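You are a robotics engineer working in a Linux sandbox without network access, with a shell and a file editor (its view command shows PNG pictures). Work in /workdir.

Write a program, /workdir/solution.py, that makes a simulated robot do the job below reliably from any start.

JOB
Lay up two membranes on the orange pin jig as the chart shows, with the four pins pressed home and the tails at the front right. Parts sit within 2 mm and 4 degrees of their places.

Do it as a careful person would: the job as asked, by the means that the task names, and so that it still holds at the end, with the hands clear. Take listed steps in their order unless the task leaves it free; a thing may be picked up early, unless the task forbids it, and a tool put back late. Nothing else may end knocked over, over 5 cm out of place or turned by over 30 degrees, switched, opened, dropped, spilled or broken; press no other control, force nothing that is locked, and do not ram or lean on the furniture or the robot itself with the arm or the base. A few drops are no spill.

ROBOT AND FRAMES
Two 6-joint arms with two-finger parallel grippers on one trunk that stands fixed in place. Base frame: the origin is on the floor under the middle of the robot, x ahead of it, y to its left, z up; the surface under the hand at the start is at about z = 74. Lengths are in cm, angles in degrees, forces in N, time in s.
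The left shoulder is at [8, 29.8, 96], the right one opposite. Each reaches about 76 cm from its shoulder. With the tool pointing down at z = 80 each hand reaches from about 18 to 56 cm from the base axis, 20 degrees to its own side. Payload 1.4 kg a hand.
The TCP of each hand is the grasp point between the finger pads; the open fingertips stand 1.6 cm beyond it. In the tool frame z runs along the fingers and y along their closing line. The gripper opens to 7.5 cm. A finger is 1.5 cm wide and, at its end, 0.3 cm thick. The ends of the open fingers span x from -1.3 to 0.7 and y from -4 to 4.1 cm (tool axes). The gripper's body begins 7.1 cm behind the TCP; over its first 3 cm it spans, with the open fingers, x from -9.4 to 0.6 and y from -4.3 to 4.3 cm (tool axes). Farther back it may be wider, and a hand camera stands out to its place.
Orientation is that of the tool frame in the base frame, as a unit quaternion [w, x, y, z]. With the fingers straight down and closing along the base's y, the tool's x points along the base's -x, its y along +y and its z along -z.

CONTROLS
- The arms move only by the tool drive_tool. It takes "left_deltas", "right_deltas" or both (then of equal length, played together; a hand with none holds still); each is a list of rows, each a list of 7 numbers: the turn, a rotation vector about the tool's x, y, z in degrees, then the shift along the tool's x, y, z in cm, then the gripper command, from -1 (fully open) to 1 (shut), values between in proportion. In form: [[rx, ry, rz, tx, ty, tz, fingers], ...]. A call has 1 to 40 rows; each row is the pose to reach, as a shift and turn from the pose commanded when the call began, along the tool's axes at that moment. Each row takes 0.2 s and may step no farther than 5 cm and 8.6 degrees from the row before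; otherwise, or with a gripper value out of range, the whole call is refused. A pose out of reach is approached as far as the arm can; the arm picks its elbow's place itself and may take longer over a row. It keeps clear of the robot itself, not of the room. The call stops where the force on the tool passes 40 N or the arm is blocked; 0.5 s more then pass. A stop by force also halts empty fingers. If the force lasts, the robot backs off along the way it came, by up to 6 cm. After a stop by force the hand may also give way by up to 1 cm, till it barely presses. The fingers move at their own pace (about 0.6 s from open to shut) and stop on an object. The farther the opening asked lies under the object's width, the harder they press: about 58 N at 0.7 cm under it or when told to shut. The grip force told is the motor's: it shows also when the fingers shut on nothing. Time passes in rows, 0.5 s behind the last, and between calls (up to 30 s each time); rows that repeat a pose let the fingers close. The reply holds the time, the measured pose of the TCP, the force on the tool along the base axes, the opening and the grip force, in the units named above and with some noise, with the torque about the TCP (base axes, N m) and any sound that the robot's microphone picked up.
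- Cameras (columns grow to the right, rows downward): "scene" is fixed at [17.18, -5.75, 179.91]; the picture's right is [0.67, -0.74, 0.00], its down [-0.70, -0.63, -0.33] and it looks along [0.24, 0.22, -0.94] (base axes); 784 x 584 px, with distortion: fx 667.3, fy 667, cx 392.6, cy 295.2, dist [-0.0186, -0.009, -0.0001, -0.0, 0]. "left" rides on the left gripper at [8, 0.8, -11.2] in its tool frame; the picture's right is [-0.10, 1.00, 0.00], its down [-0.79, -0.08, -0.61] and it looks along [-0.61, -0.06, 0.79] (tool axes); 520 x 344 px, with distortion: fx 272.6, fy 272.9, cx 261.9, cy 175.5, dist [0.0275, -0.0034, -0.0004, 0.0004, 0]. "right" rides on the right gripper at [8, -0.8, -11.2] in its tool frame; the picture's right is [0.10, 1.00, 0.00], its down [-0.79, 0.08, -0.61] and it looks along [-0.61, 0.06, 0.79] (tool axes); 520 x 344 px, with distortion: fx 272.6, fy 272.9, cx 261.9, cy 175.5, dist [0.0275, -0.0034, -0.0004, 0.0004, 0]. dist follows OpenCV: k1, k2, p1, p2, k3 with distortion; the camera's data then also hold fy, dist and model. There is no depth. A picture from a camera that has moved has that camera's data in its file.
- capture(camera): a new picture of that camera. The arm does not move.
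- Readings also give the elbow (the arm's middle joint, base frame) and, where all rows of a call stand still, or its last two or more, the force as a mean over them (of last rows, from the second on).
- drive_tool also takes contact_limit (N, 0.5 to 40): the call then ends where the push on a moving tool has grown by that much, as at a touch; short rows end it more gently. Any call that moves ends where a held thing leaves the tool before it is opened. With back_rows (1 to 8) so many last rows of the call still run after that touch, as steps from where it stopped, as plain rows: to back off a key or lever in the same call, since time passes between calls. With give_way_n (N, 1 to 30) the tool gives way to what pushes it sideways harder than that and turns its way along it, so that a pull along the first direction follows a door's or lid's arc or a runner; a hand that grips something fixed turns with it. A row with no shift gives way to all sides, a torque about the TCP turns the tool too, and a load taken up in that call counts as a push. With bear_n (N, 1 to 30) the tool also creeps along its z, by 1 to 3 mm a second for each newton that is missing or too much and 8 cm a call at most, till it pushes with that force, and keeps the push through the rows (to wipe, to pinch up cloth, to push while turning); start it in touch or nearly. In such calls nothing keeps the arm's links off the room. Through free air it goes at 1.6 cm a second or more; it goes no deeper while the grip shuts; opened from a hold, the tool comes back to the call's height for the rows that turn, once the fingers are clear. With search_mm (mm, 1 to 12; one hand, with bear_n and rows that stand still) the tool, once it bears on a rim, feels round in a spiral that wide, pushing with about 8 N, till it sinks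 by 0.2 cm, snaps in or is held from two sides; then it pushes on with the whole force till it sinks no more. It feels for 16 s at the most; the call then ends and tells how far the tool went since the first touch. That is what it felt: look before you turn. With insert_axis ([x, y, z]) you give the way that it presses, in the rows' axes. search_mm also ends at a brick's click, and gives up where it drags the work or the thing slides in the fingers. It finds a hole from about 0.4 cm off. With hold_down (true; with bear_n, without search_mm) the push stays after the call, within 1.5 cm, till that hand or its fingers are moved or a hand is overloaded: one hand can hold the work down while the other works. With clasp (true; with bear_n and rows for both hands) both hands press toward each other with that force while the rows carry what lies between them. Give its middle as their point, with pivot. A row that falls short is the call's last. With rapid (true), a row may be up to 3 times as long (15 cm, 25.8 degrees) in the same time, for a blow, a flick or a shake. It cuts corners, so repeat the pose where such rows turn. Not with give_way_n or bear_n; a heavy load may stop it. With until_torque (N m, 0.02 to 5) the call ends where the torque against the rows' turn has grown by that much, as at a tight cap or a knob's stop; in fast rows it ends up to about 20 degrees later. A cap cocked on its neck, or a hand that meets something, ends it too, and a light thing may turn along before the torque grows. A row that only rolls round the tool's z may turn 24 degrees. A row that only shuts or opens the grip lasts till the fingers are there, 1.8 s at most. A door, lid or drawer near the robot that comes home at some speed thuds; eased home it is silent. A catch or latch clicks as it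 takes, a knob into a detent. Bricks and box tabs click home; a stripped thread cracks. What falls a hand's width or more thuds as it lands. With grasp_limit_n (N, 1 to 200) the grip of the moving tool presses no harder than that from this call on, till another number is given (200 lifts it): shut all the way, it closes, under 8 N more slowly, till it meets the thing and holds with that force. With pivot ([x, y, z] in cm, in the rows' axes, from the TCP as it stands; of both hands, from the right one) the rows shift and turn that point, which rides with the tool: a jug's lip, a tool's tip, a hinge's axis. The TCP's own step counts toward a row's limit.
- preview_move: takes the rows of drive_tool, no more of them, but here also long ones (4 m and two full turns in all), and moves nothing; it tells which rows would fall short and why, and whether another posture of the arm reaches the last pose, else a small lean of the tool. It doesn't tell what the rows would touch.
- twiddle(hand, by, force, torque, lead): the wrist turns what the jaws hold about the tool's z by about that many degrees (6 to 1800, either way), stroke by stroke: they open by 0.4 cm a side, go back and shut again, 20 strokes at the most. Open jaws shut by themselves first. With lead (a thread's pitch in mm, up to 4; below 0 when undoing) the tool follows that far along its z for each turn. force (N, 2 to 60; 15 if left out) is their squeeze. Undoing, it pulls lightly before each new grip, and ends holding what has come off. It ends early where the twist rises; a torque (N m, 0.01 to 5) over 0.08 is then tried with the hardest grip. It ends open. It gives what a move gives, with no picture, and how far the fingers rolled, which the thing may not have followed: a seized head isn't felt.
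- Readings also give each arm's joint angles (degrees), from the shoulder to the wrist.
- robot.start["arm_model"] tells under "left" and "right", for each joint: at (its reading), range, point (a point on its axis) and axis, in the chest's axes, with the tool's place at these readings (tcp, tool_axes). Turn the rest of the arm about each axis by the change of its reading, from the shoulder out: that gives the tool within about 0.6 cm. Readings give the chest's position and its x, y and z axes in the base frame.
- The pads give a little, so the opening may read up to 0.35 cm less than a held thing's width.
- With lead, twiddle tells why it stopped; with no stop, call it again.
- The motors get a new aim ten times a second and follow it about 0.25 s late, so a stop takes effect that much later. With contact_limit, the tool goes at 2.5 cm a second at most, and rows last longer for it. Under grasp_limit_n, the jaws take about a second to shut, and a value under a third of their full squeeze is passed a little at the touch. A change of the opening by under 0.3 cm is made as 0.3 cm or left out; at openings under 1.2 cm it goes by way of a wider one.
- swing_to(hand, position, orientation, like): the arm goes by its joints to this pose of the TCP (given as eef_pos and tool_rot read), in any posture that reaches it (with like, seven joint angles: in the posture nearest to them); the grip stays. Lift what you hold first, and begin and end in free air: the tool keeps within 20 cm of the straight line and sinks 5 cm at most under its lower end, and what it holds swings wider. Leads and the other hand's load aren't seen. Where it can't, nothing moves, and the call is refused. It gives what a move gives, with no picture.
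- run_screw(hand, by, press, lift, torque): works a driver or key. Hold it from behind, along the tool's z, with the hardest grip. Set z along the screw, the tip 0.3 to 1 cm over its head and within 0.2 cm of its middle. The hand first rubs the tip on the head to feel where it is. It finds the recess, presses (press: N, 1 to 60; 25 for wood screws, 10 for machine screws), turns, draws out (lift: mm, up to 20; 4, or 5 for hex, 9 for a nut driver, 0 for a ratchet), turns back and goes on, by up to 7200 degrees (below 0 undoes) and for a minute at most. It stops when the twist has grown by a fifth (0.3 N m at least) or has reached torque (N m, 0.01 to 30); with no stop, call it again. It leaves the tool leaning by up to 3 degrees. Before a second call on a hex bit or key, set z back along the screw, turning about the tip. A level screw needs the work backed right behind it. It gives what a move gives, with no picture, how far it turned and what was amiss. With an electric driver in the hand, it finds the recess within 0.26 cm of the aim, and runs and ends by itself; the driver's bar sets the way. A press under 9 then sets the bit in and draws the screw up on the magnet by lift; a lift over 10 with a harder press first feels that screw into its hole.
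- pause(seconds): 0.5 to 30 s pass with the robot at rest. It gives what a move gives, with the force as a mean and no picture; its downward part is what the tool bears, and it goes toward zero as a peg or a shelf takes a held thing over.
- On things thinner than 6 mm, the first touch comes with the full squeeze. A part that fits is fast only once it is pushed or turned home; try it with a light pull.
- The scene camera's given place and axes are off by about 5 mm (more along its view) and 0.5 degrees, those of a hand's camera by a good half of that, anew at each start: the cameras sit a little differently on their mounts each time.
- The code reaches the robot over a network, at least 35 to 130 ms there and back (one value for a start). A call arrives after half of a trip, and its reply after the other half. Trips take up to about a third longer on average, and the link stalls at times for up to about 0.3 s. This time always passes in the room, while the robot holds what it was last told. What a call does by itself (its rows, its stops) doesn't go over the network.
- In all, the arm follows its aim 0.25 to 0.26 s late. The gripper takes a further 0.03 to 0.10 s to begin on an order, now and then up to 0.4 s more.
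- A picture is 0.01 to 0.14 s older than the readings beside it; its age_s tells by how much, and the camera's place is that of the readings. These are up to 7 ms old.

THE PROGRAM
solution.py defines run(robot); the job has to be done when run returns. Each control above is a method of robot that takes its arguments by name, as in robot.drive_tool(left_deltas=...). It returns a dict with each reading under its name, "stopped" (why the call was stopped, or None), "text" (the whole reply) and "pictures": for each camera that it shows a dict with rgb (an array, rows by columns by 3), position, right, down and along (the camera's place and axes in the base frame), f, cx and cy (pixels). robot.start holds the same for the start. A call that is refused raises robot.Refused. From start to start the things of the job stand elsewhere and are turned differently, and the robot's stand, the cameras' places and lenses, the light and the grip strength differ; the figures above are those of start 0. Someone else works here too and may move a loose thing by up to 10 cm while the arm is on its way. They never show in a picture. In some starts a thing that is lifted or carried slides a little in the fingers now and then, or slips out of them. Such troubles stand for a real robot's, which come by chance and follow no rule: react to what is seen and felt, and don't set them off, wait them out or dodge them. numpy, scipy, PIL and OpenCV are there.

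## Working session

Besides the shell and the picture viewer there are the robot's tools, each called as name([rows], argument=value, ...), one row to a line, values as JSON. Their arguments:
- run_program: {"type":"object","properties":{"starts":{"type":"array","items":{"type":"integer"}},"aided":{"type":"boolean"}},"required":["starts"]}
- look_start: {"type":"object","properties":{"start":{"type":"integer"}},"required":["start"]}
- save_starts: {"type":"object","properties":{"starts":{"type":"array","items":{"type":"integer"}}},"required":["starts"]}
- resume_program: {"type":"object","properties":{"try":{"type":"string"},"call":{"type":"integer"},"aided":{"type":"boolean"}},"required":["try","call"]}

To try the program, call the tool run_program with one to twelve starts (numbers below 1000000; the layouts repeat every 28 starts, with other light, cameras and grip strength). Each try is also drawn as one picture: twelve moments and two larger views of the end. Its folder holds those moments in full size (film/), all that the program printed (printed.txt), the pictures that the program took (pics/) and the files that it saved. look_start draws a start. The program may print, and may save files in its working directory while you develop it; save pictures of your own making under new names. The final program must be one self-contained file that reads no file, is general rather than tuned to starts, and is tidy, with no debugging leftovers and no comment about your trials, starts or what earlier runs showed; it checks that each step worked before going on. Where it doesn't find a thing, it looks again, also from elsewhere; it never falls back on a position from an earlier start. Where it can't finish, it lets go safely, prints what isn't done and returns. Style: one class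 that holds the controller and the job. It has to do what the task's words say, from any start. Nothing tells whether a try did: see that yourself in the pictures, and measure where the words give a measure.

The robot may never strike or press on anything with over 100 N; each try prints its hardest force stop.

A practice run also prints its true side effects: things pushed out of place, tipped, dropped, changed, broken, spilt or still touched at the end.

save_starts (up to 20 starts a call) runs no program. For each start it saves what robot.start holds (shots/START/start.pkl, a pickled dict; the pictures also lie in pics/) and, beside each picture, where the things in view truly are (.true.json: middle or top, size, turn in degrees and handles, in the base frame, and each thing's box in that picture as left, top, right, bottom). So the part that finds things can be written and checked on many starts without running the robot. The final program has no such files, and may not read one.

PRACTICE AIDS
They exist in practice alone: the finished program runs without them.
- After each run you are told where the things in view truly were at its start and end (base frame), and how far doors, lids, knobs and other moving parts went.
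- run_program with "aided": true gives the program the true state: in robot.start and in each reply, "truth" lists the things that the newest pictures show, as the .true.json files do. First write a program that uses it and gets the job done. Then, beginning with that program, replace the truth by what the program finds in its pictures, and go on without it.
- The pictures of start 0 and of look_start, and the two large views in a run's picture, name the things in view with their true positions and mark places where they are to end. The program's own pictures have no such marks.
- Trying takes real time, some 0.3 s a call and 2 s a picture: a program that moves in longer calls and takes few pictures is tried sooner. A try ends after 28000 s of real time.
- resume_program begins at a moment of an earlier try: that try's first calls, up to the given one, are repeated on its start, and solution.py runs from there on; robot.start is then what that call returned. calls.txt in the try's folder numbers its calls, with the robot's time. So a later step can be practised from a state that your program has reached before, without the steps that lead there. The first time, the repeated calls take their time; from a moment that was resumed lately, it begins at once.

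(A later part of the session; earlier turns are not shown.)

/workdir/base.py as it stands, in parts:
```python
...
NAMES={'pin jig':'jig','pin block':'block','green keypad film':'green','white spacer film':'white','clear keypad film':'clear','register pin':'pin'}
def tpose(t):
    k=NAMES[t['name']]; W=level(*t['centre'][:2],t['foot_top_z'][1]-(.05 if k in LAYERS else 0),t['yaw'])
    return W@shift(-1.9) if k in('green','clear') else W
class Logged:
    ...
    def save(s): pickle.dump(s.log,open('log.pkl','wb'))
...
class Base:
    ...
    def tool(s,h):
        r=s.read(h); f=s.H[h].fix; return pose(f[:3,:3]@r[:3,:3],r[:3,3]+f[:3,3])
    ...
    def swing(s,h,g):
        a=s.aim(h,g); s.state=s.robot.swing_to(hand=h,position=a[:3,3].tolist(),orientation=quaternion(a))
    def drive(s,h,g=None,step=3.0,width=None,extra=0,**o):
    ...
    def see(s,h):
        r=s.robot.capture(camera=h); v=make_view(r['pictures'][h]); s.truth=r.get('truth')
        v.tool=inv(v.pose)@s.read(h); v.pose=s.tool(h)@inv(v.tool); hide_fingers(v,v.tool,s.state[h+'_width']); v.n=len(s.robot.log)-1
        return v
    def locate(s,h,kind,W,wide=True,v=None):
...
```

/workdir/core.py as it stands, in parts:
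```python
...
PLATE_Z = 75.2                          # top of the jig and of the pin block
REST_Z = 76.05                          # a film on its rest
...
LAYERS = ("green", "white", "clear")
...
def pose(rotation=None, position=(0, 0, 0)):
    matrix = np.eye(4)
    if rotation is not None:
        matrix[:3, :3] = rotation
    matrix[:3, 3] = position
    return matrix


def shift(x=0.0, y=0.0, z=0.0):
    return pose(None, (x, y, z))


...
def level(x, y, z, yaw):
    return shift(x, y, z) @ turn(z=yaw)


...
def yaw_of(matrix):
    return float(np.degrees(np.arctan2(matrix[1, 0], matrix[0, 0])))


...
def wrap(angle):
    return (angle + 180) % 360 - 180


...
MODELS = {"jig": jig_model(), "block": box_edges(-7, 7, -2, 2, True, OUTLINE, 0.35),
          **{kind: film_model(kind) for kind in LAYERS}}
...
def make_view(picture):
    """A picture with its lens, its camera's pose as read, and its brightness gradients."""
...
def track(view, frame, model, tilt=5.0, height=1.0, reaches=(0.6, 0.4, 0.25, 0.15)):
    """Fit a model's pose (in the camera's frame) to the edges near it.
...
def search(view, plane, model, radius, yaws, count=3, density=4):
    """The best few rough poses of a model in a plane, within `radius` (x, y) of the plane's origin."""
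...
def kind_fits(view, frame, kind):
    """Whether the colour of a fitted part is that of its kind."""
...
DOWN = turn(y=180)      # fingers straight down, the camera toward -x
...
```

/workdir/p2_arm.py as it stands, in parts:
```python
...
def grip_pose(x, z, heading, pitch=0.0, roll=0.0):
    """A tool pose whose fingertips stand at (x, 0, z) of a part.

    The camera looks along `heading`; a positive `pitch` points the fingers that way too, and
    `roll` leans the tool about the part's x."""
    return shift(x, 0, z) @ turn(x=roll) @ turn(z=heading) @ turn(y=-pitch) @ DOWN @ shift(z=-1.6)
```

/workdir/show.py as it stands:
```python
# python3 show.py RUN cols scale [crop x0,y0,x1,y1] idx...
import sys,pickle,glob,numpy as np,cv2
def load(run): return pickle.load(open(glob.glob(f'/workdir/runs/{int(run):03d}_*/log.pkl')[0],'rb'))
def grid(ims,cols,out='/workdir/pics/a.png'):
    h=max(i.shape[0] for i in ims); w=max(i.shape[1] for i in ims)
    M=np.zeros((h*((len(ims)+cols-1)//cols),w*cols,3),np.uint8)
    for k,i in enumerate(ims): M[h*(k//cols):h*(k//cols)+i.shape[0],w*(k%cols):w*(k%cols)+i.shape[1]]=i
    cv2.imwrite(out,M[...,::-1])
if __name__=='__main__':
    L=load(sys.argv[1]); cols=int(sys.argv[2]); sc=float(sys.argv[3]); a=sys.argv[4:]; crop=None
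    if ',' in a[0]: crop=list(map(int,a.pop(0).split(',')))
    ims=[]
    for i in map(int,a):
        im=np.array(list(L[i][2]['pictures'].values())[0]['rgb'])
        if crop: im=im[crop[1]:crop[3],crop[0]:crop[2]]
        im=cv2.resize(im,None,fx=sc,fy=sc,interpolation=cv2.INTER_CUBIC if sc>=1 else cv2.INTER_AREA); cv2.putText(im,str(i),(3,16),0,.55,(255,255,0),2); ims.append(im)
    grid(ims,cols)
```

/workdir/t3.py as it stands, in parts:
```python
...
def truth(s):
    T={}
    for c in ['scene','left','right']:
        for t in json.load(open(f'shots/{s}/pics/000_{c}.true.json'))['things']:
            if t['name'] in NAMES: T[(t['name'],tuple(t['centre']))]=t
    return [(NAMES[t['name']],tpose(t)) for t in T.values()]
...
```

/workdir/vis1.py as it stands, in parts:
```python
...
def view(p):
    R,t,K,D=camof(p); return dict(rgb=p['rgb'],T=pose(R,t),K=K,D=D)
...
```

run_program(starts=[8], aided=true)

```text
start 8: the program ran to its end; ended at 26 s after 36 calls; force stops 0; side effects: none; picture: runs/011_start8/film.png
truly, at the start (base frame, cm): pin jig middle [43.5, -1.0, 74.6], turned -90.0 degrees; clear keypad film middle [34.3, 27.7, 76.0], turned -101.0 degrees; green keypad film middle [43.1, 26.1, 76.0], turned -101.0 degrees; white spacer film middle [52.3, 26.3, 76.0], turned -101.0 degrees; white spacer film middle [28.7, -26.7, 76.0], turned -93.0 degrees; clear keypad film middle [37.6, -29.0, 76.0], turned -93.0 degrees; green keypad film middle [46.6, -29.5, 76.0], turned -93.0 degrees; register pin middle [30.8, 8.0, 75.7], turned -91.0 degrees; register pin middle [30.7, 4.6, 75.7], turned -91.0 degrees; register pin middle [30.7, 1.2, 75.7], turned -91.0 degrees; register pin middle [30.7, -2.2, 75.7], turned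 -91.0 degrees; pin block middle [30.7, 2.9, 74.6], turned -91.0 degrees; film rest middle [37.7, -27.1, 75.0], turned -93.0 degrees; film rest middle [43.5, 27.9, 75.0], turned -101.0 degrees; lay-up chart middle [69.9, -0.6, 87.3], turned -88.0 degrees
truly, at the end (base frame, cm): pin jig middle [48.5, -2.3, 74.6], turned -84.0 degrees; clear keypad film middle [34.3, 27.7, 76.0], turned -101.0 degrees; green keypad film middle [43.1, 26.1, 76.0], turned -101.0 degrees; white spacer film middle [52.3, 26.3, 76.0], turned -101.0 degrees; white spacer film middle [22.2, -26.4, 76.0], turned -87.0 degrees; clear keypad film middle [32.4, -28.5, 76.0], turned -92.0 degrees; green keypad film middle [41.4, -28.7, 76.0], turned -92.0 degrees; register pin middle [30.8, 8.0, 75.7], turned -91.0 degrees; register pin middle [30.7, 4.6, 75.7], turned -91.0 degrees; register pin middle [30.7, 1.2, 75.7], turned -91.0 degrees; register pin middle [30.7, -2.2, 75.7], turned -91.0 degrees; film rest middle [32.4, -26.6, 75.0], turned -92.0 degrees; film rest middle [43.5, 27.9, 75.0], turned -101.0 degrees
```

```bash
cd /workdir && cut -c1-500 runs/011_start8/out.txt
```

```text
10 76 0 0 0 left hand would fall short: row 25, 26, 27, 28 (row 25: the arm would meet the robot's body; short by 1.3 cm and 0.0 degrees; no clear posture reaches the last pose from here)
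10 76 0 20 0 left hand would fall short: row 11, 12, 13, 14, 15, 16, 17, 18, 19, 20, 21, 22, 23, 24, 25, 26, 27, 28 (row 11: the arm would meet the robot's body; short by 0.7 cm and 0.0 degrees; no clear posture reaches the last pose from here)
10 76 0 -20 0 left hand would fall short: row 26, 27, 28 (row 26: the arm would meet the robot's body; short by 1.1 cm and 0.0 degrees; no clear posture reaches the last pose from here)
10 81 0 0 0 left hand would fall short: row 25, 26, 27, 28 (row 25: the arm would meet the robot's body; short by 1.3 cm and 0.0 degrees; no clear posture reaches the last pose from here)
10 86 0 0 0 every row is in reach
10 76 -90 0 0 left hand would fall short: row 19, 20, 21, 22, 23, 24, 25, 26, 27, 28 (row 19: the arm would meet the robot's body; short by 0.9 cm and 0.0 degrees; no clear posture reaches the last pose from here)
10 76 -45 0 0 left hand would fall short: row 20, 21, 22, 23, 24, 25, 26, 27, 28 (row 20: the arm would meet the robot's body; short by 0.5 cm and 0.0 degrees; no clear posture reaches the last pose from here)
10 76 -90 0 10 left hand would fall short: row 18, 19, 20, 21, 22, 23, 24, 25, 26, 27, 28 (row 18: the arm would meet the robot's body; short by 1.2 cm and 0.0 degrees; no clear posture reaches the last pose from here)
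10 76 -90 30 0 left hand would fall short: row 19, 20, 21, 22, 23, 24, 25, 26, 27, 28 (row 19: the arm would meet the robot's body; short by 0.9 cm and 0.0 degrees; no clear posture reaches the last pose from here)
10 76 -120 0 0 left hand would fall short: row 15, 16, 17, 18, 19, 20, 21, 22, 23, 24, 25, 26, 27, 28 (row 15: the arm would meet the robot's body; short by 0.6 cm and 0.0 degrees; no clear posture reaches the last pose from here)
30 76 0 0 0 left hand would fall short: row 21, 22, 23, 24, 25, 26, 27, 28 (row 21: the arm would meet the robot's body; short by 0.4 cm and 0.0 degrees; no clear posture reaches the last pose from here)
30 76 -90 0 0 left hand would fall short: row 19, 20, 21, 22, 23, 24, 25, 26, 27, 28 (row 19: the arm would meet the robot's body; short by 0.9 cm and 0.0 degrees; no clear posture reaches the last pose from here)
45 76 0 0 0 left hand would fall short: row 25, 26, 27, 28 (row 25: the arm would meet the robot's body; short by 1.2 cm and 0.0 degrees; no clear posture reaches the last pose from here)
45 76 -90 0 0 left hand would fall short: row 16, 17, 18, 19, 20, 21, 22, 23, 24, 25, 26, 27, 28 (row 16: joint 6 at its end (1 is at the shoulder); short by 0.6 cm and 0.0 degrees; no clear posture reaches the last pose from here)
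19 right clear fit 0.33 [0.81 0.04 0.81] tilt 7.5 dz -0.40 moved [1.25 1.01] -0.9
21 right clear fit 0.30 [0.96 0.04 0.  ] tilt 3.1 dz 1.70 moved [-0.93  0.68] -0.1
   # 22 drive_tool stopped: stopped in row 13 (right hand): the force on the tool changed by as much as was asked; the commanded pose now lies on the row's line, as far along as the tool got
23 right clear fit 0.08 [0.1  0.08 0.  ] tilt 1.9 dz -1.48 moved [0.59 0.01] 0.1
rest base [ 0.43  4.16 -1.72] [2.2, 1.5, 0.2]
[3.8, 0.2, -0.1] []
[('pin jig', [43.5, -1.0, 74.6], -90.0, 0), ('clear keypad film', [34.3, 27.7, 76.0], -101.0, 0), ('green keypad film', [43.1, 26.1, 76.0], -101.0, 0), ('white spacer film', [52.3, 26.3, 76.0], -101.0, 0), ('white spacer film', [22.3, -26.4, 76.0], -88.0, 0), ('clear keypad film', [32.5, -28.5, 76.0], -92.0, 0), ('green keypad film', [41.5, -28.8, 76.0], -92.0, 0), ('register pin', [30.8, 8.0, 75.7], -91.0, 0), ('register pin', [30.7, 4.6, 75.7], -91.0, 0), ('register pin', [30.7, 1.2, 75.7], -9
29 right jig fit 1.00 [1. 1. 1.] tilt 8.9 dz 0.00 moved [-0.11  0.45] -1.0
31 right jig fit 0.31 [0.45 0.17 0.24] tilt 2.2 dz -0.19 moved [-0.61 -0.74] 1.4
[-2.4, -4.2, 1.7] []
```

```bash
cd /workdir && python3 show.py 11 3 1 19 21 23 29 31 36
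```

```text
(no output)
```

View /workdir/pics/a.png

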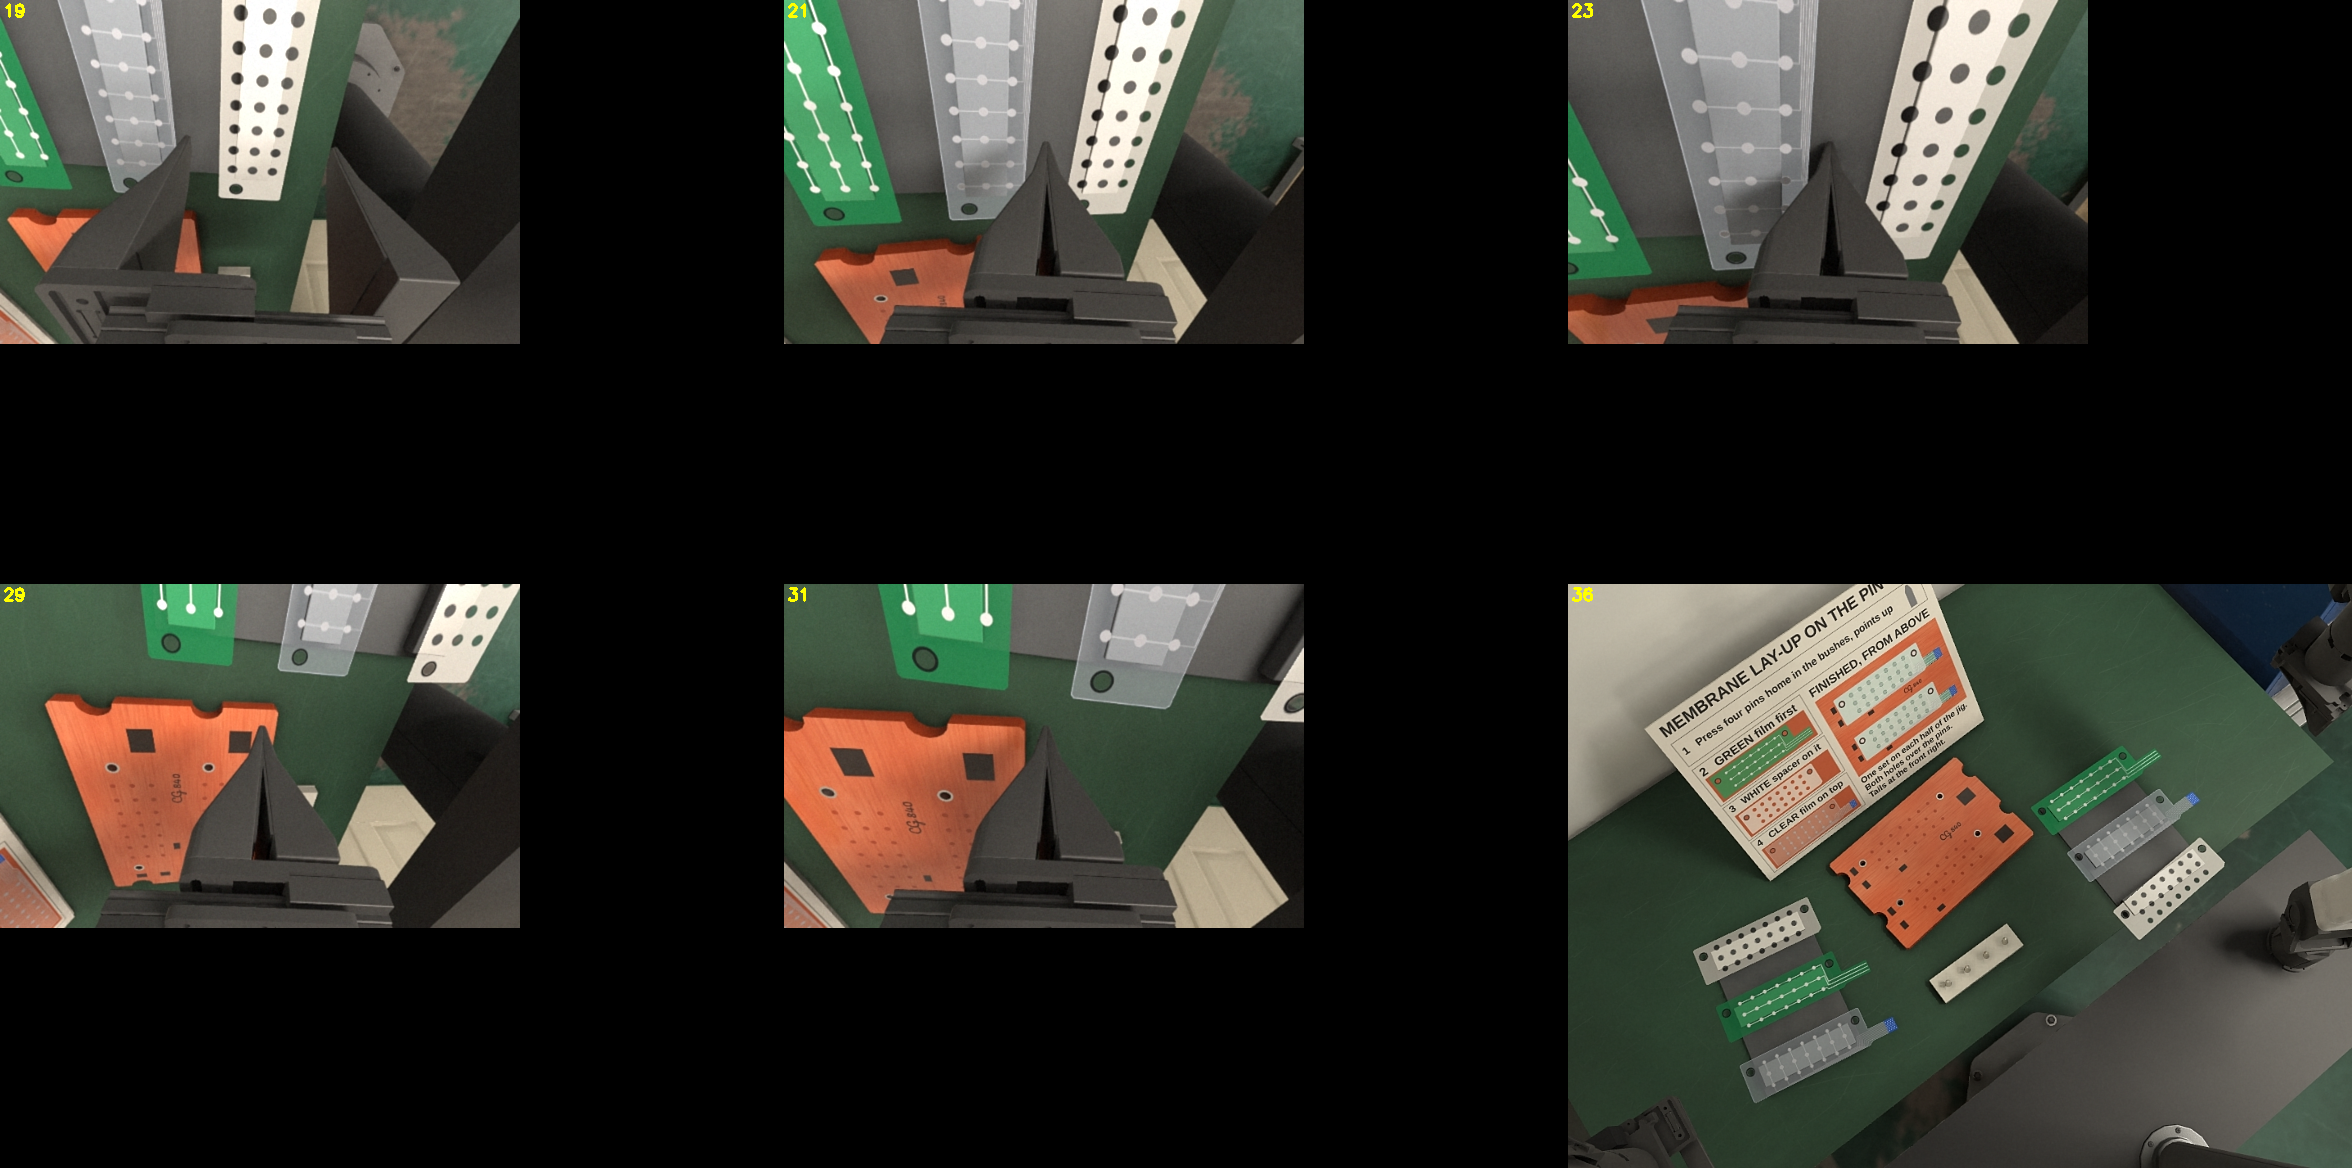

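```bash
cd /workdir && cat > solution.py <<'EOF'
import sys; sys.path.insert(0,'/workdir')
from base import *
import re
def run(robot):
    sys.stdout=open('out.txt','w'); R=Logged(robot)
    try: go(R)
    finally: R.save(); sys.stdout.flush()
def note(r): return [l for l in r['text'].split('\n') if not l.startswith(('left_','right_','chest','t:','left j','right j'))]
def go(R):
    b=Base(R)
    b.swing('right',shift(25,-45,100)@DOWN); b.swing('left',shift(25,45,100)@DOWN)
    tr=R.capture(camera='scene')['truth']; tr+=[t for t in R.start['truth'] if t['name']=='pin block']
    T=[(NAMES[t['name']],tpose(t)) for t in tr if t['name'] in NAMES]
    J=[W for k,W in T if k=='jig'][0]; B=[W for k,W in T if k=='block'][0]
    h='right'
    W=sorted([W for k,W in T if k in LAYERS and W[1,3]<J[1,3]],key=lambda W:W[0,3])[1]
    g=lambda y,z: W@shift(0,y)@grip_pose(0,z,180,0,0)
    b.swing(h,g(0,6)); W=b.locate(h,'clear',W); b.drive(h,g(4.5,3),width=0.0,extra=2); W=b.locate(h,'clear',W,False)
    r=b.drive(h,g(4.5,-2.5),step=.5,contact_limit=6); W=b.locate(h,'clear',W,False); print('rest base',(inv(W)@b.tool(h)@shift(z=1.6))[:3,3],r[h+'_force'])
    b.drive(h,g(4.5,-1.0)); r=b.drive(h,g(16,-1.0),step=.7); print(r[h+'_force'],note(r)); b.see(h)
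    b.drive(h,shift(z=6)@b.tool(h))
    g=lambda x,y,z: J@shift(x,y)@grip_pose(0,z,180,0,0)
    b.swing(h,g(15,-6,8)); J=b.locate(h,'jig',J); b.drive(h,g(10,11,2)); J=b.locate(h,'jig',J,False); b.drive(h,g(10,11,-.6)); r=b.drive(h,g(10,-8,-.6),step=.7); print(r[h+'_force'],note(r))
    b.drive(h,shift(z=6)@b.tool(h)); b.swing(h,shift(25,-45,100)@DOWN); R.capture(camera='scene')
EOF
```

```text
(no output)
```

run_program(starts=[3], aided=true)

```text
start 3: the program crashed; ended at 24 s after 21 calls; force stops 0; side effects: none; picture: runs/012_start3/film.png
truly, at the start (base frame, cm): pin jig middle [43.5, 9.0, 74.6], turned -90.0 degrees; clear keypad film middle [29.4, 36.8, 76.0], turned -89.0 degrees; green keypad film middle [38.4, 36.9, 76.0], turned -89.0 degrees; white spacer film middle [47.4, 39.0, 76.0], turned -89.0 degrees; white spacer film middle [36.1, -18.6, 76.0], turned -103.0 degrees; clear keypad film middle [44.4, -22.5, 76.0], turned -103.0 degrees; green keypad film middle [53.2, -24.6, 76.0], turned -103.0 degrees; register pin middle [29.2, 17.0, 75.7], turned -87.0 degrees; register pin middle [29.3, 13.6, 75.7], turned -87.0 degrees; register pin middle [29.5, 10.2, 75.7], turned -87.0 degrees; register pin middle [29.7, 6.8, 75.7], turned -87.0 degrees; pin block middle [29.4, 11.9, 74.6], turned -87.0 degrees; film rest middle [38.4, 38.8, 75.0], turned -89.0 degrees; film rest middle [44.9, -20.7, 75.0], turned -103.0 degrees; lay-up chart middle [71.7, 17.2, 87.3], turned -87.0 degrees; digital scale middle [59.8, -75.0, 96.9], turned -90.0 degrees
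truly, at the end (base frame, cm): pin jig middle [43.5, 9.0, 74.6], turned -90.0 degrees; clear keypad film middle [29.4, 36.8, 76.0], turned -89.0 degrees; green keypad film middle [38.4, 36.9, 76.0], turned -89.0 degrees; white spacer film middle [47.4, 39.0, 76.0], turned -89.0 degrees; white spacer film middle [40.4, -19.8, 76.0], turned -104.0 degrees; clear keypad film middle [48.7, -23.8, 76.0], turned -104.0 degrees; green keypad film middle [58.7, -26.3, 76.0], turned -106.0 degrees; register pin middle [29.2, 17.0, 75.7], turned -87.0 degrees; register pin middle [29.3, 13.6, 75.7], turned -87.0 degrees; register pin middle [29.5, 10.2, 75.7], turned -87.0 degrees; register pin middle [29.7, 6.8, 75.7], turned -87.0 degrees; pin block middle [29.4, 11.9, 74.6], turned -87.0 degrees; film rest middle [49.2, -21.9, 75.0], turned -104.0 degrees; film rest middle [38.4, 38.8, 75.0], turned -89.0 degrees; door lever middle [3.9, 77.2, 102.1], turned to -0.0 degrees (shut 0.0, open 40.0); lay-up chart middle [71.7, 17.2, 87.3], turned -87.0 degrees
truly, parts that move: door lever turns from 0 (shut) to 40 (open) degrees: -0 at the start, -0 to -0 on the way, -0 at the end
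Traceback (most recent call last):
  File "solution.py", line 6, in run
    try: go(R)
         ~~^^^
  File "solution.py", line 24, in go
    b.drive(h,shift(z=6)@b.tool(h)); b.swing(h,shift(25,-45,100)@DOWN); R.capture(camera='scene')
                                     ~~~~~~~^^^^^^^^^^^^^^^^^^^^^^^^^^
  File "/workdir/base.py", line 35, in swing
    a=s.aim(h,g); s.state=s.robot.swing_to(hand=h,position=a[:3,3].tolist(),orientation=quaternion(a))
                          ~~~~~~~~~~~~~~~~^^^^^^^^^^^^^^^^^^^^^^^^^^^^^^^^^^^^^^^^^^^^^^^^^^^^^^^^^^^^
  File "/workdir/base.py", line 14, in call
    r=f(**k); s.log.append((name,k,r))
Refused: it found no way there; nothing moved
```

```bash
cd /workdir && cut -c1-500 runs/012_start3/out.txt; python3 - <<'EOF'
import json,glob,numpy as np
from t3 import *
for s in range(28):
    T=truth(s); J=[W for k,W in T if k=='jig'][0]
    for c in ['scene','left','right']:
        C=[t for t in json.load(open(f'shots/{s}/pics/000_{c}.true.json'))['things'] if 'chart' in t['name']]
        if C: print(s,np.array(C[0]['centre'][:2])-J[:2,3],C[0]['yaw'],end=' | '); break
EOF
```

```text
5 right clear fit 0.99 [1.   0.98 1.  ] tilt 2.7 dz 0.52 moved [-0.05  0.3 ] -2.3
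7 right clear fit 0.99 [1.   0.99 0.  ] tilt 0.5 dz 0.08 moved [0.12 0.1 ] 0.2
   # 8 drive_tool stopped: stopped in row 5 (right hand): the force on the tool changed by as much as was asked; the commanded pose now lies on the row's line, as far along as the tool got
9 right clear fit 1.00 [1. 1. 0.] tilt 0.2 dz -0.04 moved [-0.03  0.04] -0.0
rest base [0.17 4.39 1.25] [-4.6, -0.1, -1.0]
[-2.6, 4.3, 18.6] ["right hand out of reach, approached as far as the arm can: row 14 (row 14: the arm can't take that pose from this posture; short by 0.8 cm and 0.0 degrees)"]
15 right jig fit 0.45 [0.8  0.24 0.25] tilt 14.0 dz -0.55 moved [-2.04 -3.57] 0.4
17 right jig fit 0.16 [0.1  0.19 0.14] tilt 0.7 dz 0.23 moved [0.09 0.02] -1.2
[5.2, 3.9, -2.8] []
3 [28.2  8.2] -87.0 | 4 [27.8 -4.1] -89.0 | 5 [26.5  5.4] -94.0 | 6 [27.3  1.6] -91.0 | 7 [24.1  2. ] -82.0 | 8 [26.4  0.4] -88.0 | 9 [24.6  3.3] -89.0 | 10 [25.2  4.9] -95.0 | 11 [27.7  8.9] -92.0 | 12 [22.8 10.8] -87.0 | 16 [22.3  6.3] -90.0 | 18 [27.   7.7] -90.0 | 19 [27.4  0.2] -92.0 | 20 [25.4 -3.8] -91.0 | 23 [25.2 -8.1] -86.0 | 24 [23.   6.6] -83.0 | 26 [28.  1.] -91.0 | 27 [25.7  3.2] -89.0 | 
```

```bash
cd /workdir && python3 show.py 12 2 1 9 12 15 17; python3 - <<'EOF'
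from show import *
L=load(12)
for i in range(9,len(L)):
    n,k,r=L[i]
    if n!='capture': print(i,n,r['right_eef_pos'],r['right_joint angles'],r['right_force'],[l[:150] for l in r['text'].split('\n') if 'reach' in l])
EOF
```

```text
10 drive_tool [49.39, -21.29, 76.38] [15.1, 53.6, 0.0, 76.1, 49.3, 86.9, -59.8] [-1.5, 0.4, 2.5] []
11 drive_tool [58.21, -23.2, 77.61] [10.5, 81.1, 0.0, 18.4, 77.4, 86.4, -63.7] [-2.6, 4.3, 18.6] ["right hand out of reach, approached as far as the arm can: row 14 (row 14: the arm can't take that pose from this posture; short by 0.8 cm and 0.0 deg"]
13 drive_tool [57.06, -23.54, 76.9] [10.3, 82.1, 0.0, 18.2, 79.8, 86.1, -63.8] [3.3, 1.2, -3.6] ["right hand out of reach, approached as far as the arm can: row 1 (row 1: the arm can't take that pose from this posture; short by 1.1 cm and 0.0 degre"]
14 swing_to [37.2, -6.11, 84.0] [41.0, 37.4, 0.0, 86.7, 54.9, 87.0, -49.1] [5.2, 4.4, -1.3] []
16 drive_tool [48.96, -4.26, 80.94] [32.5, 75.7, 0.0, 21.7, 83.2, 82.1, -58.0] [-7.4, -4.6, -0.4] ['right hand out of reach, approached as far as the arm can: row 5 (row 5: joint 4 at its end (1 is at the shoulder); short by 3.0 cm and 2.0 degrees)']
18 drive_tool [48.79, -4.43, 80.36] [32.5, 75.4, 0.0, 23.6, 82.2, 82.1, -58.1] [-6.8, -3.2, -1.7] ['right hand out of reach, approached as far as the arm can: row 1 (row 1: joint 4 at its end (1 is at the shoulder); short by 1.9 cm and 3.0 degrees)']
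19 drive_tool [31.89, -5.43, 76.97] [42.5, 47.8, 0.0, 87.8, 54.8, 76.8, -48.5] [5.2, 3.9, -2.8] []
20 drive_tool [32.13, -5.35, 82.98] [42.4, 42.0, 0.0, 83.1, 65.2, 76.8, -48.5] [-0.8, -0.5, -2.8] []
```

View /workdir/pics/a.png

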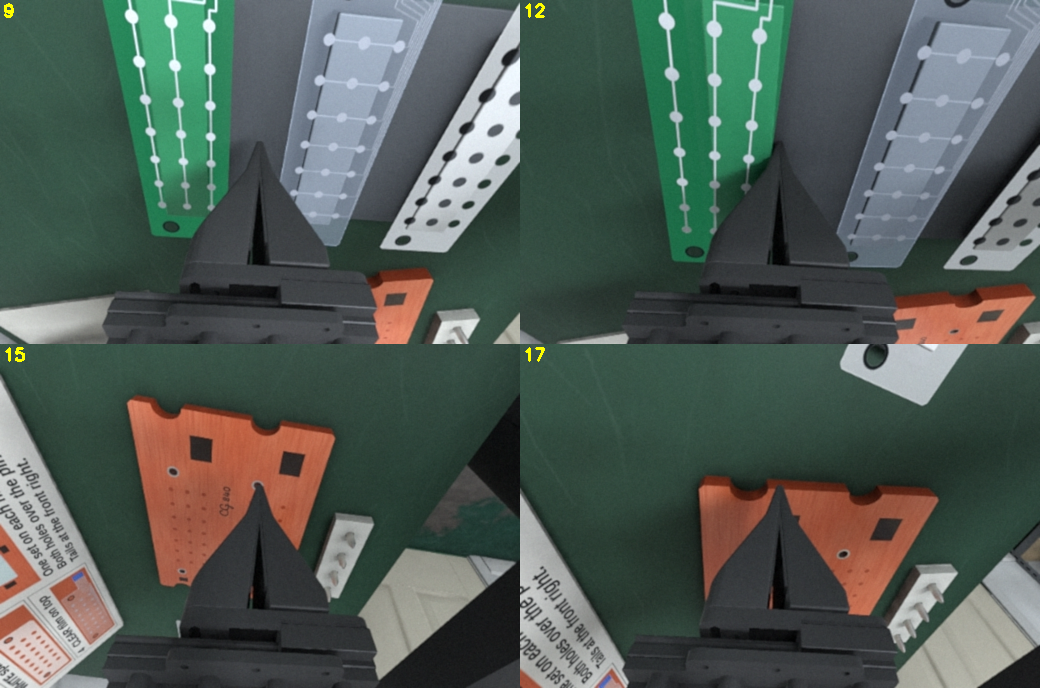

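```bash
cd /workdir && cat > t8.py <<'EOF'
from t3 import *
def look_for(view,kind,plane,radius,yaws,count):
    m=MODELS[kind]; out=[]
    for sc,M in search(view,inv(view.pose)@plane,m,radius,yaws,count):
        f=track(view,M,m,1.0,0.7)
        if f: out.append((sc,f))
    return out
for s in map(int,sys.argv[1:]):
    d=pickle.load(open(f'shots/{s}/start.pkl','rb')); T=truth(s); v=make_view(d['pictures']['scene']); t0=time.time()
    line='%d L%s R%s '%(s,np.round(d['left_eef_pos']),np.round(d['right_eef_pos']))
    for k in('jig','block')+LAYERS:
        z=REST_Z if k in LAYERS else PLATE_Z
        res=look_for(v,k,level(46,10,z,0),(28,58),np.arange(-180,180 if k!='block' else 0,4.),8 if k in LAYERS else 4)
        good=[];bad=[]
        for sc,f in res:
            W=v.pose@f.frame
            ok=any(kk==k and norm(W[:2,3]-X[:2,3])<3 and abs(wrap((2 if k=='block' else 1)*(yaw_of(W)-yaw_of(X))))<6 for kk,X in T)
            if kind_fits(v,f.frame,k): (good if ok else bad).append('%.2f/%.2f'%(sc,f.fit))
            elif ok: good.append('COLOUR')
        line+='| %s %s x %s '%(k[:2],' '.join(good[:2]),' '.join(sorted(bad,key=lambda b:-float(b[-4:]))[:1]))
    print(line,'%.0fs'%(time.time()-t0),flush=True)
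EOF
(python3 t8.py $(seq 0 13) > /tmp/a.txt &  python3 t8.py $(seq 14 27) > /tmp/b.txt; wait); cat /tmp/a.txt /tmp/b.txt
```

```text
0 L[22. 31. 81.] R[27. -2. 96.] | ji 0.38/0.90 0.25/0.66 x 0.28/0.72 | bl 0.82/0.93 x 0.67/0.78 | gr 0.48/0.91 0.48/0.95 x 0.35/0.84 | wh 0.70/1.00 0.57/0.77 x 0.60/0.88 | cl 0.49/0.97 0.49/0.97 x 0.36/0.82  2s
1 L[ 26.   9. 101.] R[ 31. -13.  96.] | ji 0.45/0.99 x 0.27/0.71 | bl  x 0.61/0.85 | gr 0.49/0.98 0.45/0.87 x 0.36/0.82 | wh 0.68/1.00 0.54/0.71 x 0.59/0.86 | cl 0.50/1.00 x 0.35/0.83  3s
2 L[32. 10. 96.] R[ 34. -19.  96.] | ji 0.35/0.78 x 0.22/0.57 | bl 0.80/0.97 0.71/0.81 x 0.67/0.84 | gr 0.53/0.99 0.38/0.75 x 0.39/0.82 | wh 0.72/1.00 0.55/0.72 x 0.60/0.86 | cl 0.48/0.93 0.41/0.78 x 0.34/0.72  3s
3 L[36. 17. 96.] R[ 28. -44.  98.] | ji 0.47/1.00 x 0.29/0.71 | bl 0.86/0.99 0.70/1.00 x 0.61/0.77 | gr 0.43/0.87 0.30/0.70 x 0.31/0.73 | wh  x 0.37/0.54 | cl 0.47/0.81 0.30/0.57 x 0.32/0.62  2s
4 L[ 31.  25. 102.] R[27. -3. 96.] | ji 0.35/0.84 0.21/0.61 x 0.21/0.65 | bl 0.87/1.00 0.59/0.71 x  | gr 0.45/0.91 0.34/0.65 x 0.33/0.72 | wh 0.38/0.53 0.38/0.61 x 0.36/0.60 | cl 0.30/0.47 x   3s
5 L[33. 21. 99.] R[ 26.  -7. 100.] | ji 0.42/0.98 x 0.27/0.73 | bl 0.85/0.99 0.61/0.76 x  | gr 0.55/0.99 0.38/0.78 x 0.42/0.87 | wh 0.46/0.70 0.41/0.65 x 0.37/0.60 | cl 0.50/0.96 0.33/0.70 x 0.35/0.79  2s
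6 L[ 32.  24. 101.] R[27. -5. 96.] | ji 0.31/0.67 x 0.21/0.50 | bl 0.87/1.00 x 0.63/0.85 | gr 0.50/0.99 0.37/0.72 x 0.36/0.81 | wh 0.73/1.00 0.51/0.71 x 0.61/0.86 | cl 0.51/0.98 0.33/0.67 x 0.38/0.80  2s
7 L[36. 17. 96.] R[ 32. -10.  96.] | ji 0.29/0.71 0.22/0.52 x 0.21/0.58 | bl 0.86/1.00 x 0.62/0.76 | gr 0.51/0.95 0.33/0.71 x 0.39/0.82 | wh 0.59/0.81 0.52/0.71 x 0.55/0.75 | cl 0.43/0.87 0.31/0.67 x 0.32/0.75  3s
8 L[31. 13. 96.] R[ 36. -17.  96.] | ji 0.29/0.68 x 0.20/0.54 | bl 0.86/1.00 x 0.68/0.78 | gr 0.40/0.83 0.28/0.65 x 0.33/0.74 | wh 0.76/1.00 0.68/0.96 x 0.64/0.85 | cl 0.42/0.80 0.34/0.70 x 0.29/0.65  2s
9 L[34. 20. 96.] R[32. -8. 96.] | ji 0.34/0.76 x 0.25/0.60 | bl 0.85/0.97 0.69/0.83 x 0.68/0.84 | gr 0.46/0.95 0.34/0.68 x 0.34/0.82 | wh 0.72/1.00 0.55/0.71 x 0.61/0.86 | cl 0.47/0.99 0.33/0.71 x 0.33/0.79  2s
10 L[33. 22. 96.] R[27. -6. 96.] | ji 0.35/0.79 x 0.26/0.61 | bl 0.89/1.00 x 0.64/0.86 | gr 0.50/0.97 0.35/0.74 x 0.36/0.79 | wh 0.59/0.86 0.52/0.72 x 0.52/0.77 | cl 0.29/0.57 x   2s
11 L[33. 22. 99.] R[27. -1. 96.] | ji 0.24/0.71 x 0.20/0.57 | bl 0.85/0.99 x 0.67/0.79 | gr 0.38/0.77 0.32/0.68 x 0.25/0.63 | wh 0.73/0.98 0.56/0.69 x 0.61/0.84 | cl  x 0.25/0.27  2s
12 L[31. 13. 99.] R[ 34. -20.  96.] | ji 0.22/0.40 x  | bl 0.82/0.85 x 0.67/0.83 | gr 0.48/0.93 0.36/0.70 x 0.33/0.82 | wh 0.74/1.00 0.71/1.00 x 0.63/0.86 | cl 0.45/0.95 0.33/0.69 x 0.36/0.82  2s
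13 L[ 26.  46. 101.] R[ 31. -12.  96.] | ji 0.35/0.94 0.25/0.66 x 0.26/0.69 | bl 0.77/0.97 0.70/0.80 x 0.64/0.82 | gr 0.55/0.99 0.41/0.75 x 0.42/0.83 | wh 0.74/1.00 0.54/0.73 x 0.62/0.86 | cl 0.50/0.92 0.36/0.71 x 0.35/0.71  2s
14 L[28. 33. 99.] R[27. -3. 96.] | ji 0.32/0.83 x 0.26/0.65 | bl 0.86/1.00 x 0.64/0.55 | gr 0.46/0.92 0.33/0.66 x 0.37/0.81 | wh 0.67/0.97 0.54/0.68 x 0.57/0.83 | cl 0.30/0.54 x   3s
15 L[31. 12. 96.] R[ 25. -47. 100.] | ji 0.27/0.54 x 0.20/0.41 | bl 0.87/1.00 x 0.67/0.86 | gr 0.52/0.94 0.51/0.98 x 0.41/0.83 | wh 0.77/1.00 0.75/1.00 x 0.65/0.87 | cl 0.51/1.00 0.36/0.80 x   2s
16 L[ 28.  17. 100.] R[32. -8. 96.] | ji 0.26/0.46 x  | bl 0.82/0.90 x 0.64/0.82 | gr 0.45/0.93 0.31/0.69 x 0.36/0.80 | wh 0.71/1.00 0.71/1.00 x 0.60/0.86 | cl 0.38/0.86 0.31/0.62 x 0.29/0.38  2s
17 L[ 29.  16. 100.] R[ 31. -13.  99.] | ji 0.34/0.87 0.21/0.63 x 0.24/0.64 | bl 0.83/0.89 x 0.68/0.86 | gr 0.45/0.97 0.36/0.73 x 0.34/0.79 | wh 0.68/1.00 0.50/0.75 x 0.58/0.88 | cl 0.45/0.87 0.30/0.63 x 0.33/0.72  2s
18 L[34. 26. 96.] R[32. -8. 96.] | ji 0.32/0.68 x 0.21/0.50 | bl 0.86/1.00 x 0.64/0.82 | gr 0.52/0.95 0.38/0.70 x 0.38/0.82 | wh 0.73/1.00 0.59/0.71 x 0.62/0.86 | cl 0.46/0.95 0.31/0.70 x 0.35/0.81  2s
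19 L[34. 20. 96.] R[27. -5. 99.] | ji 0.33/0.86 x 0.24/0.67 | bl 0.87/1.00 x 0.66/0.82 | gr 0.48/0.94 0.36/0.73 x 0.36/0.81 | wh 0.74/1.00 0.55/0.71 x 0.62/0.86 | cl 0.48/0.93 x 0.34/0.76  2s
20 L[34. 20. 96.] R[ 32. -11.  96.] | ji 0.27/0.50 x 0.17/0.34 | bl 0.86/0.98 x 0.67/0.83 | gr 0.53/0.99 0.46/0.89 x 0.39/0.81 | wh 0.71/0.99 0.55/0.73 x 0.60/0.84 | cl 0.50/0.87 0.50/0.88 x 0.35/0.69  3s
21 L[32. 23. 96.] R[ 29. -41.  98.] | ji 0.45/0.99 x 0.28/0.72 | bl 0.84/0.96 x 0.64/0.83 | gr 0.53/0.98 0.40/0.75 x 0.38/0.81 | wh 0.72/1.00 0.56/0.71 x 0.60/0.88 | cl 0.50/0.96 0.34/0.69 x 0.35/0.79  2s
22 L[27. 45. 99.] R[ 31. -12.  96.] | ji 0.46/1.00 x 0.25/0.71 | bl 0.86/1.00 x 0.71/0.91 | gr 0.51/0.92 0.40/0.86 x 0.37/0.73 | wh 0.69/1.00 0.55/0.72 x 0.59/0.86 | cl 0.29/0.61 x   2s
23 L[33. 22. 98.] R[ 30. -40.  95.] | ji 0.46/1.00 x 0.29/0.75 | bl 0.80/0.95 x 0.68/0.91 | gr 0.37/0.73 0.30/0.64 x 0.32/0.67 | wh 0.46/0.75 0.39/0.59 x 0.40/0.64 | cl 0.32/0.65 x 0.26/0.26  2s
24 L[ 30.  15. 101.] R[ 31. -12.  96.] | ji 0.25/0.50 x  | bl 0.86/1.00 x 0.64/0.83 | gr 0.51/0.93 0.33/0.70 x 0.39/0.82 | wh 0.73/1.00 0.55/0.71 x 0.62/0.86 | cl 0.34/0.63 0.27/0.51 x   2s
25 L[31. 11. 96.] R[ 30. -14.  98.] | ji 0.30/0.67 x 0.23/0.57 | bl 0.86/0.98 x 0.64/0.83 | gr 0.40/0.78 0.33/0.67 x 0.35/0.70 | wh 0.74/1.00 0.57/0.74 x 0.63/0.86 | cl  x   2s
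26 L[38. 21. 96.] R[ 31. -13.  99.] | ji 0.43/0.89 0.23/0.58 x 0.29/0.61 | bl 0.86/0.98 0.77/0.87 x  | gr 0.49/0.95 0.39/0.74 x 0.36/0.81 | wh 0.73/1.00 0.58/0.70 x 0.61/0.86 | cl 0.52/0.98 0.47/0.91 x 0.37/0.81  2s
27 L[34. 20. 96.] R[ 28. -43.  96.] | ji 0.42/0.96 x 0.27/0.72 | bl 0.81/0.91 0.64/0.77 x  | gr  x  | wh 0.35/0.52 0.31/0.45 x 0.33/0.53 | cl 0.33/0.66 x 0.25/0.55  2s
```

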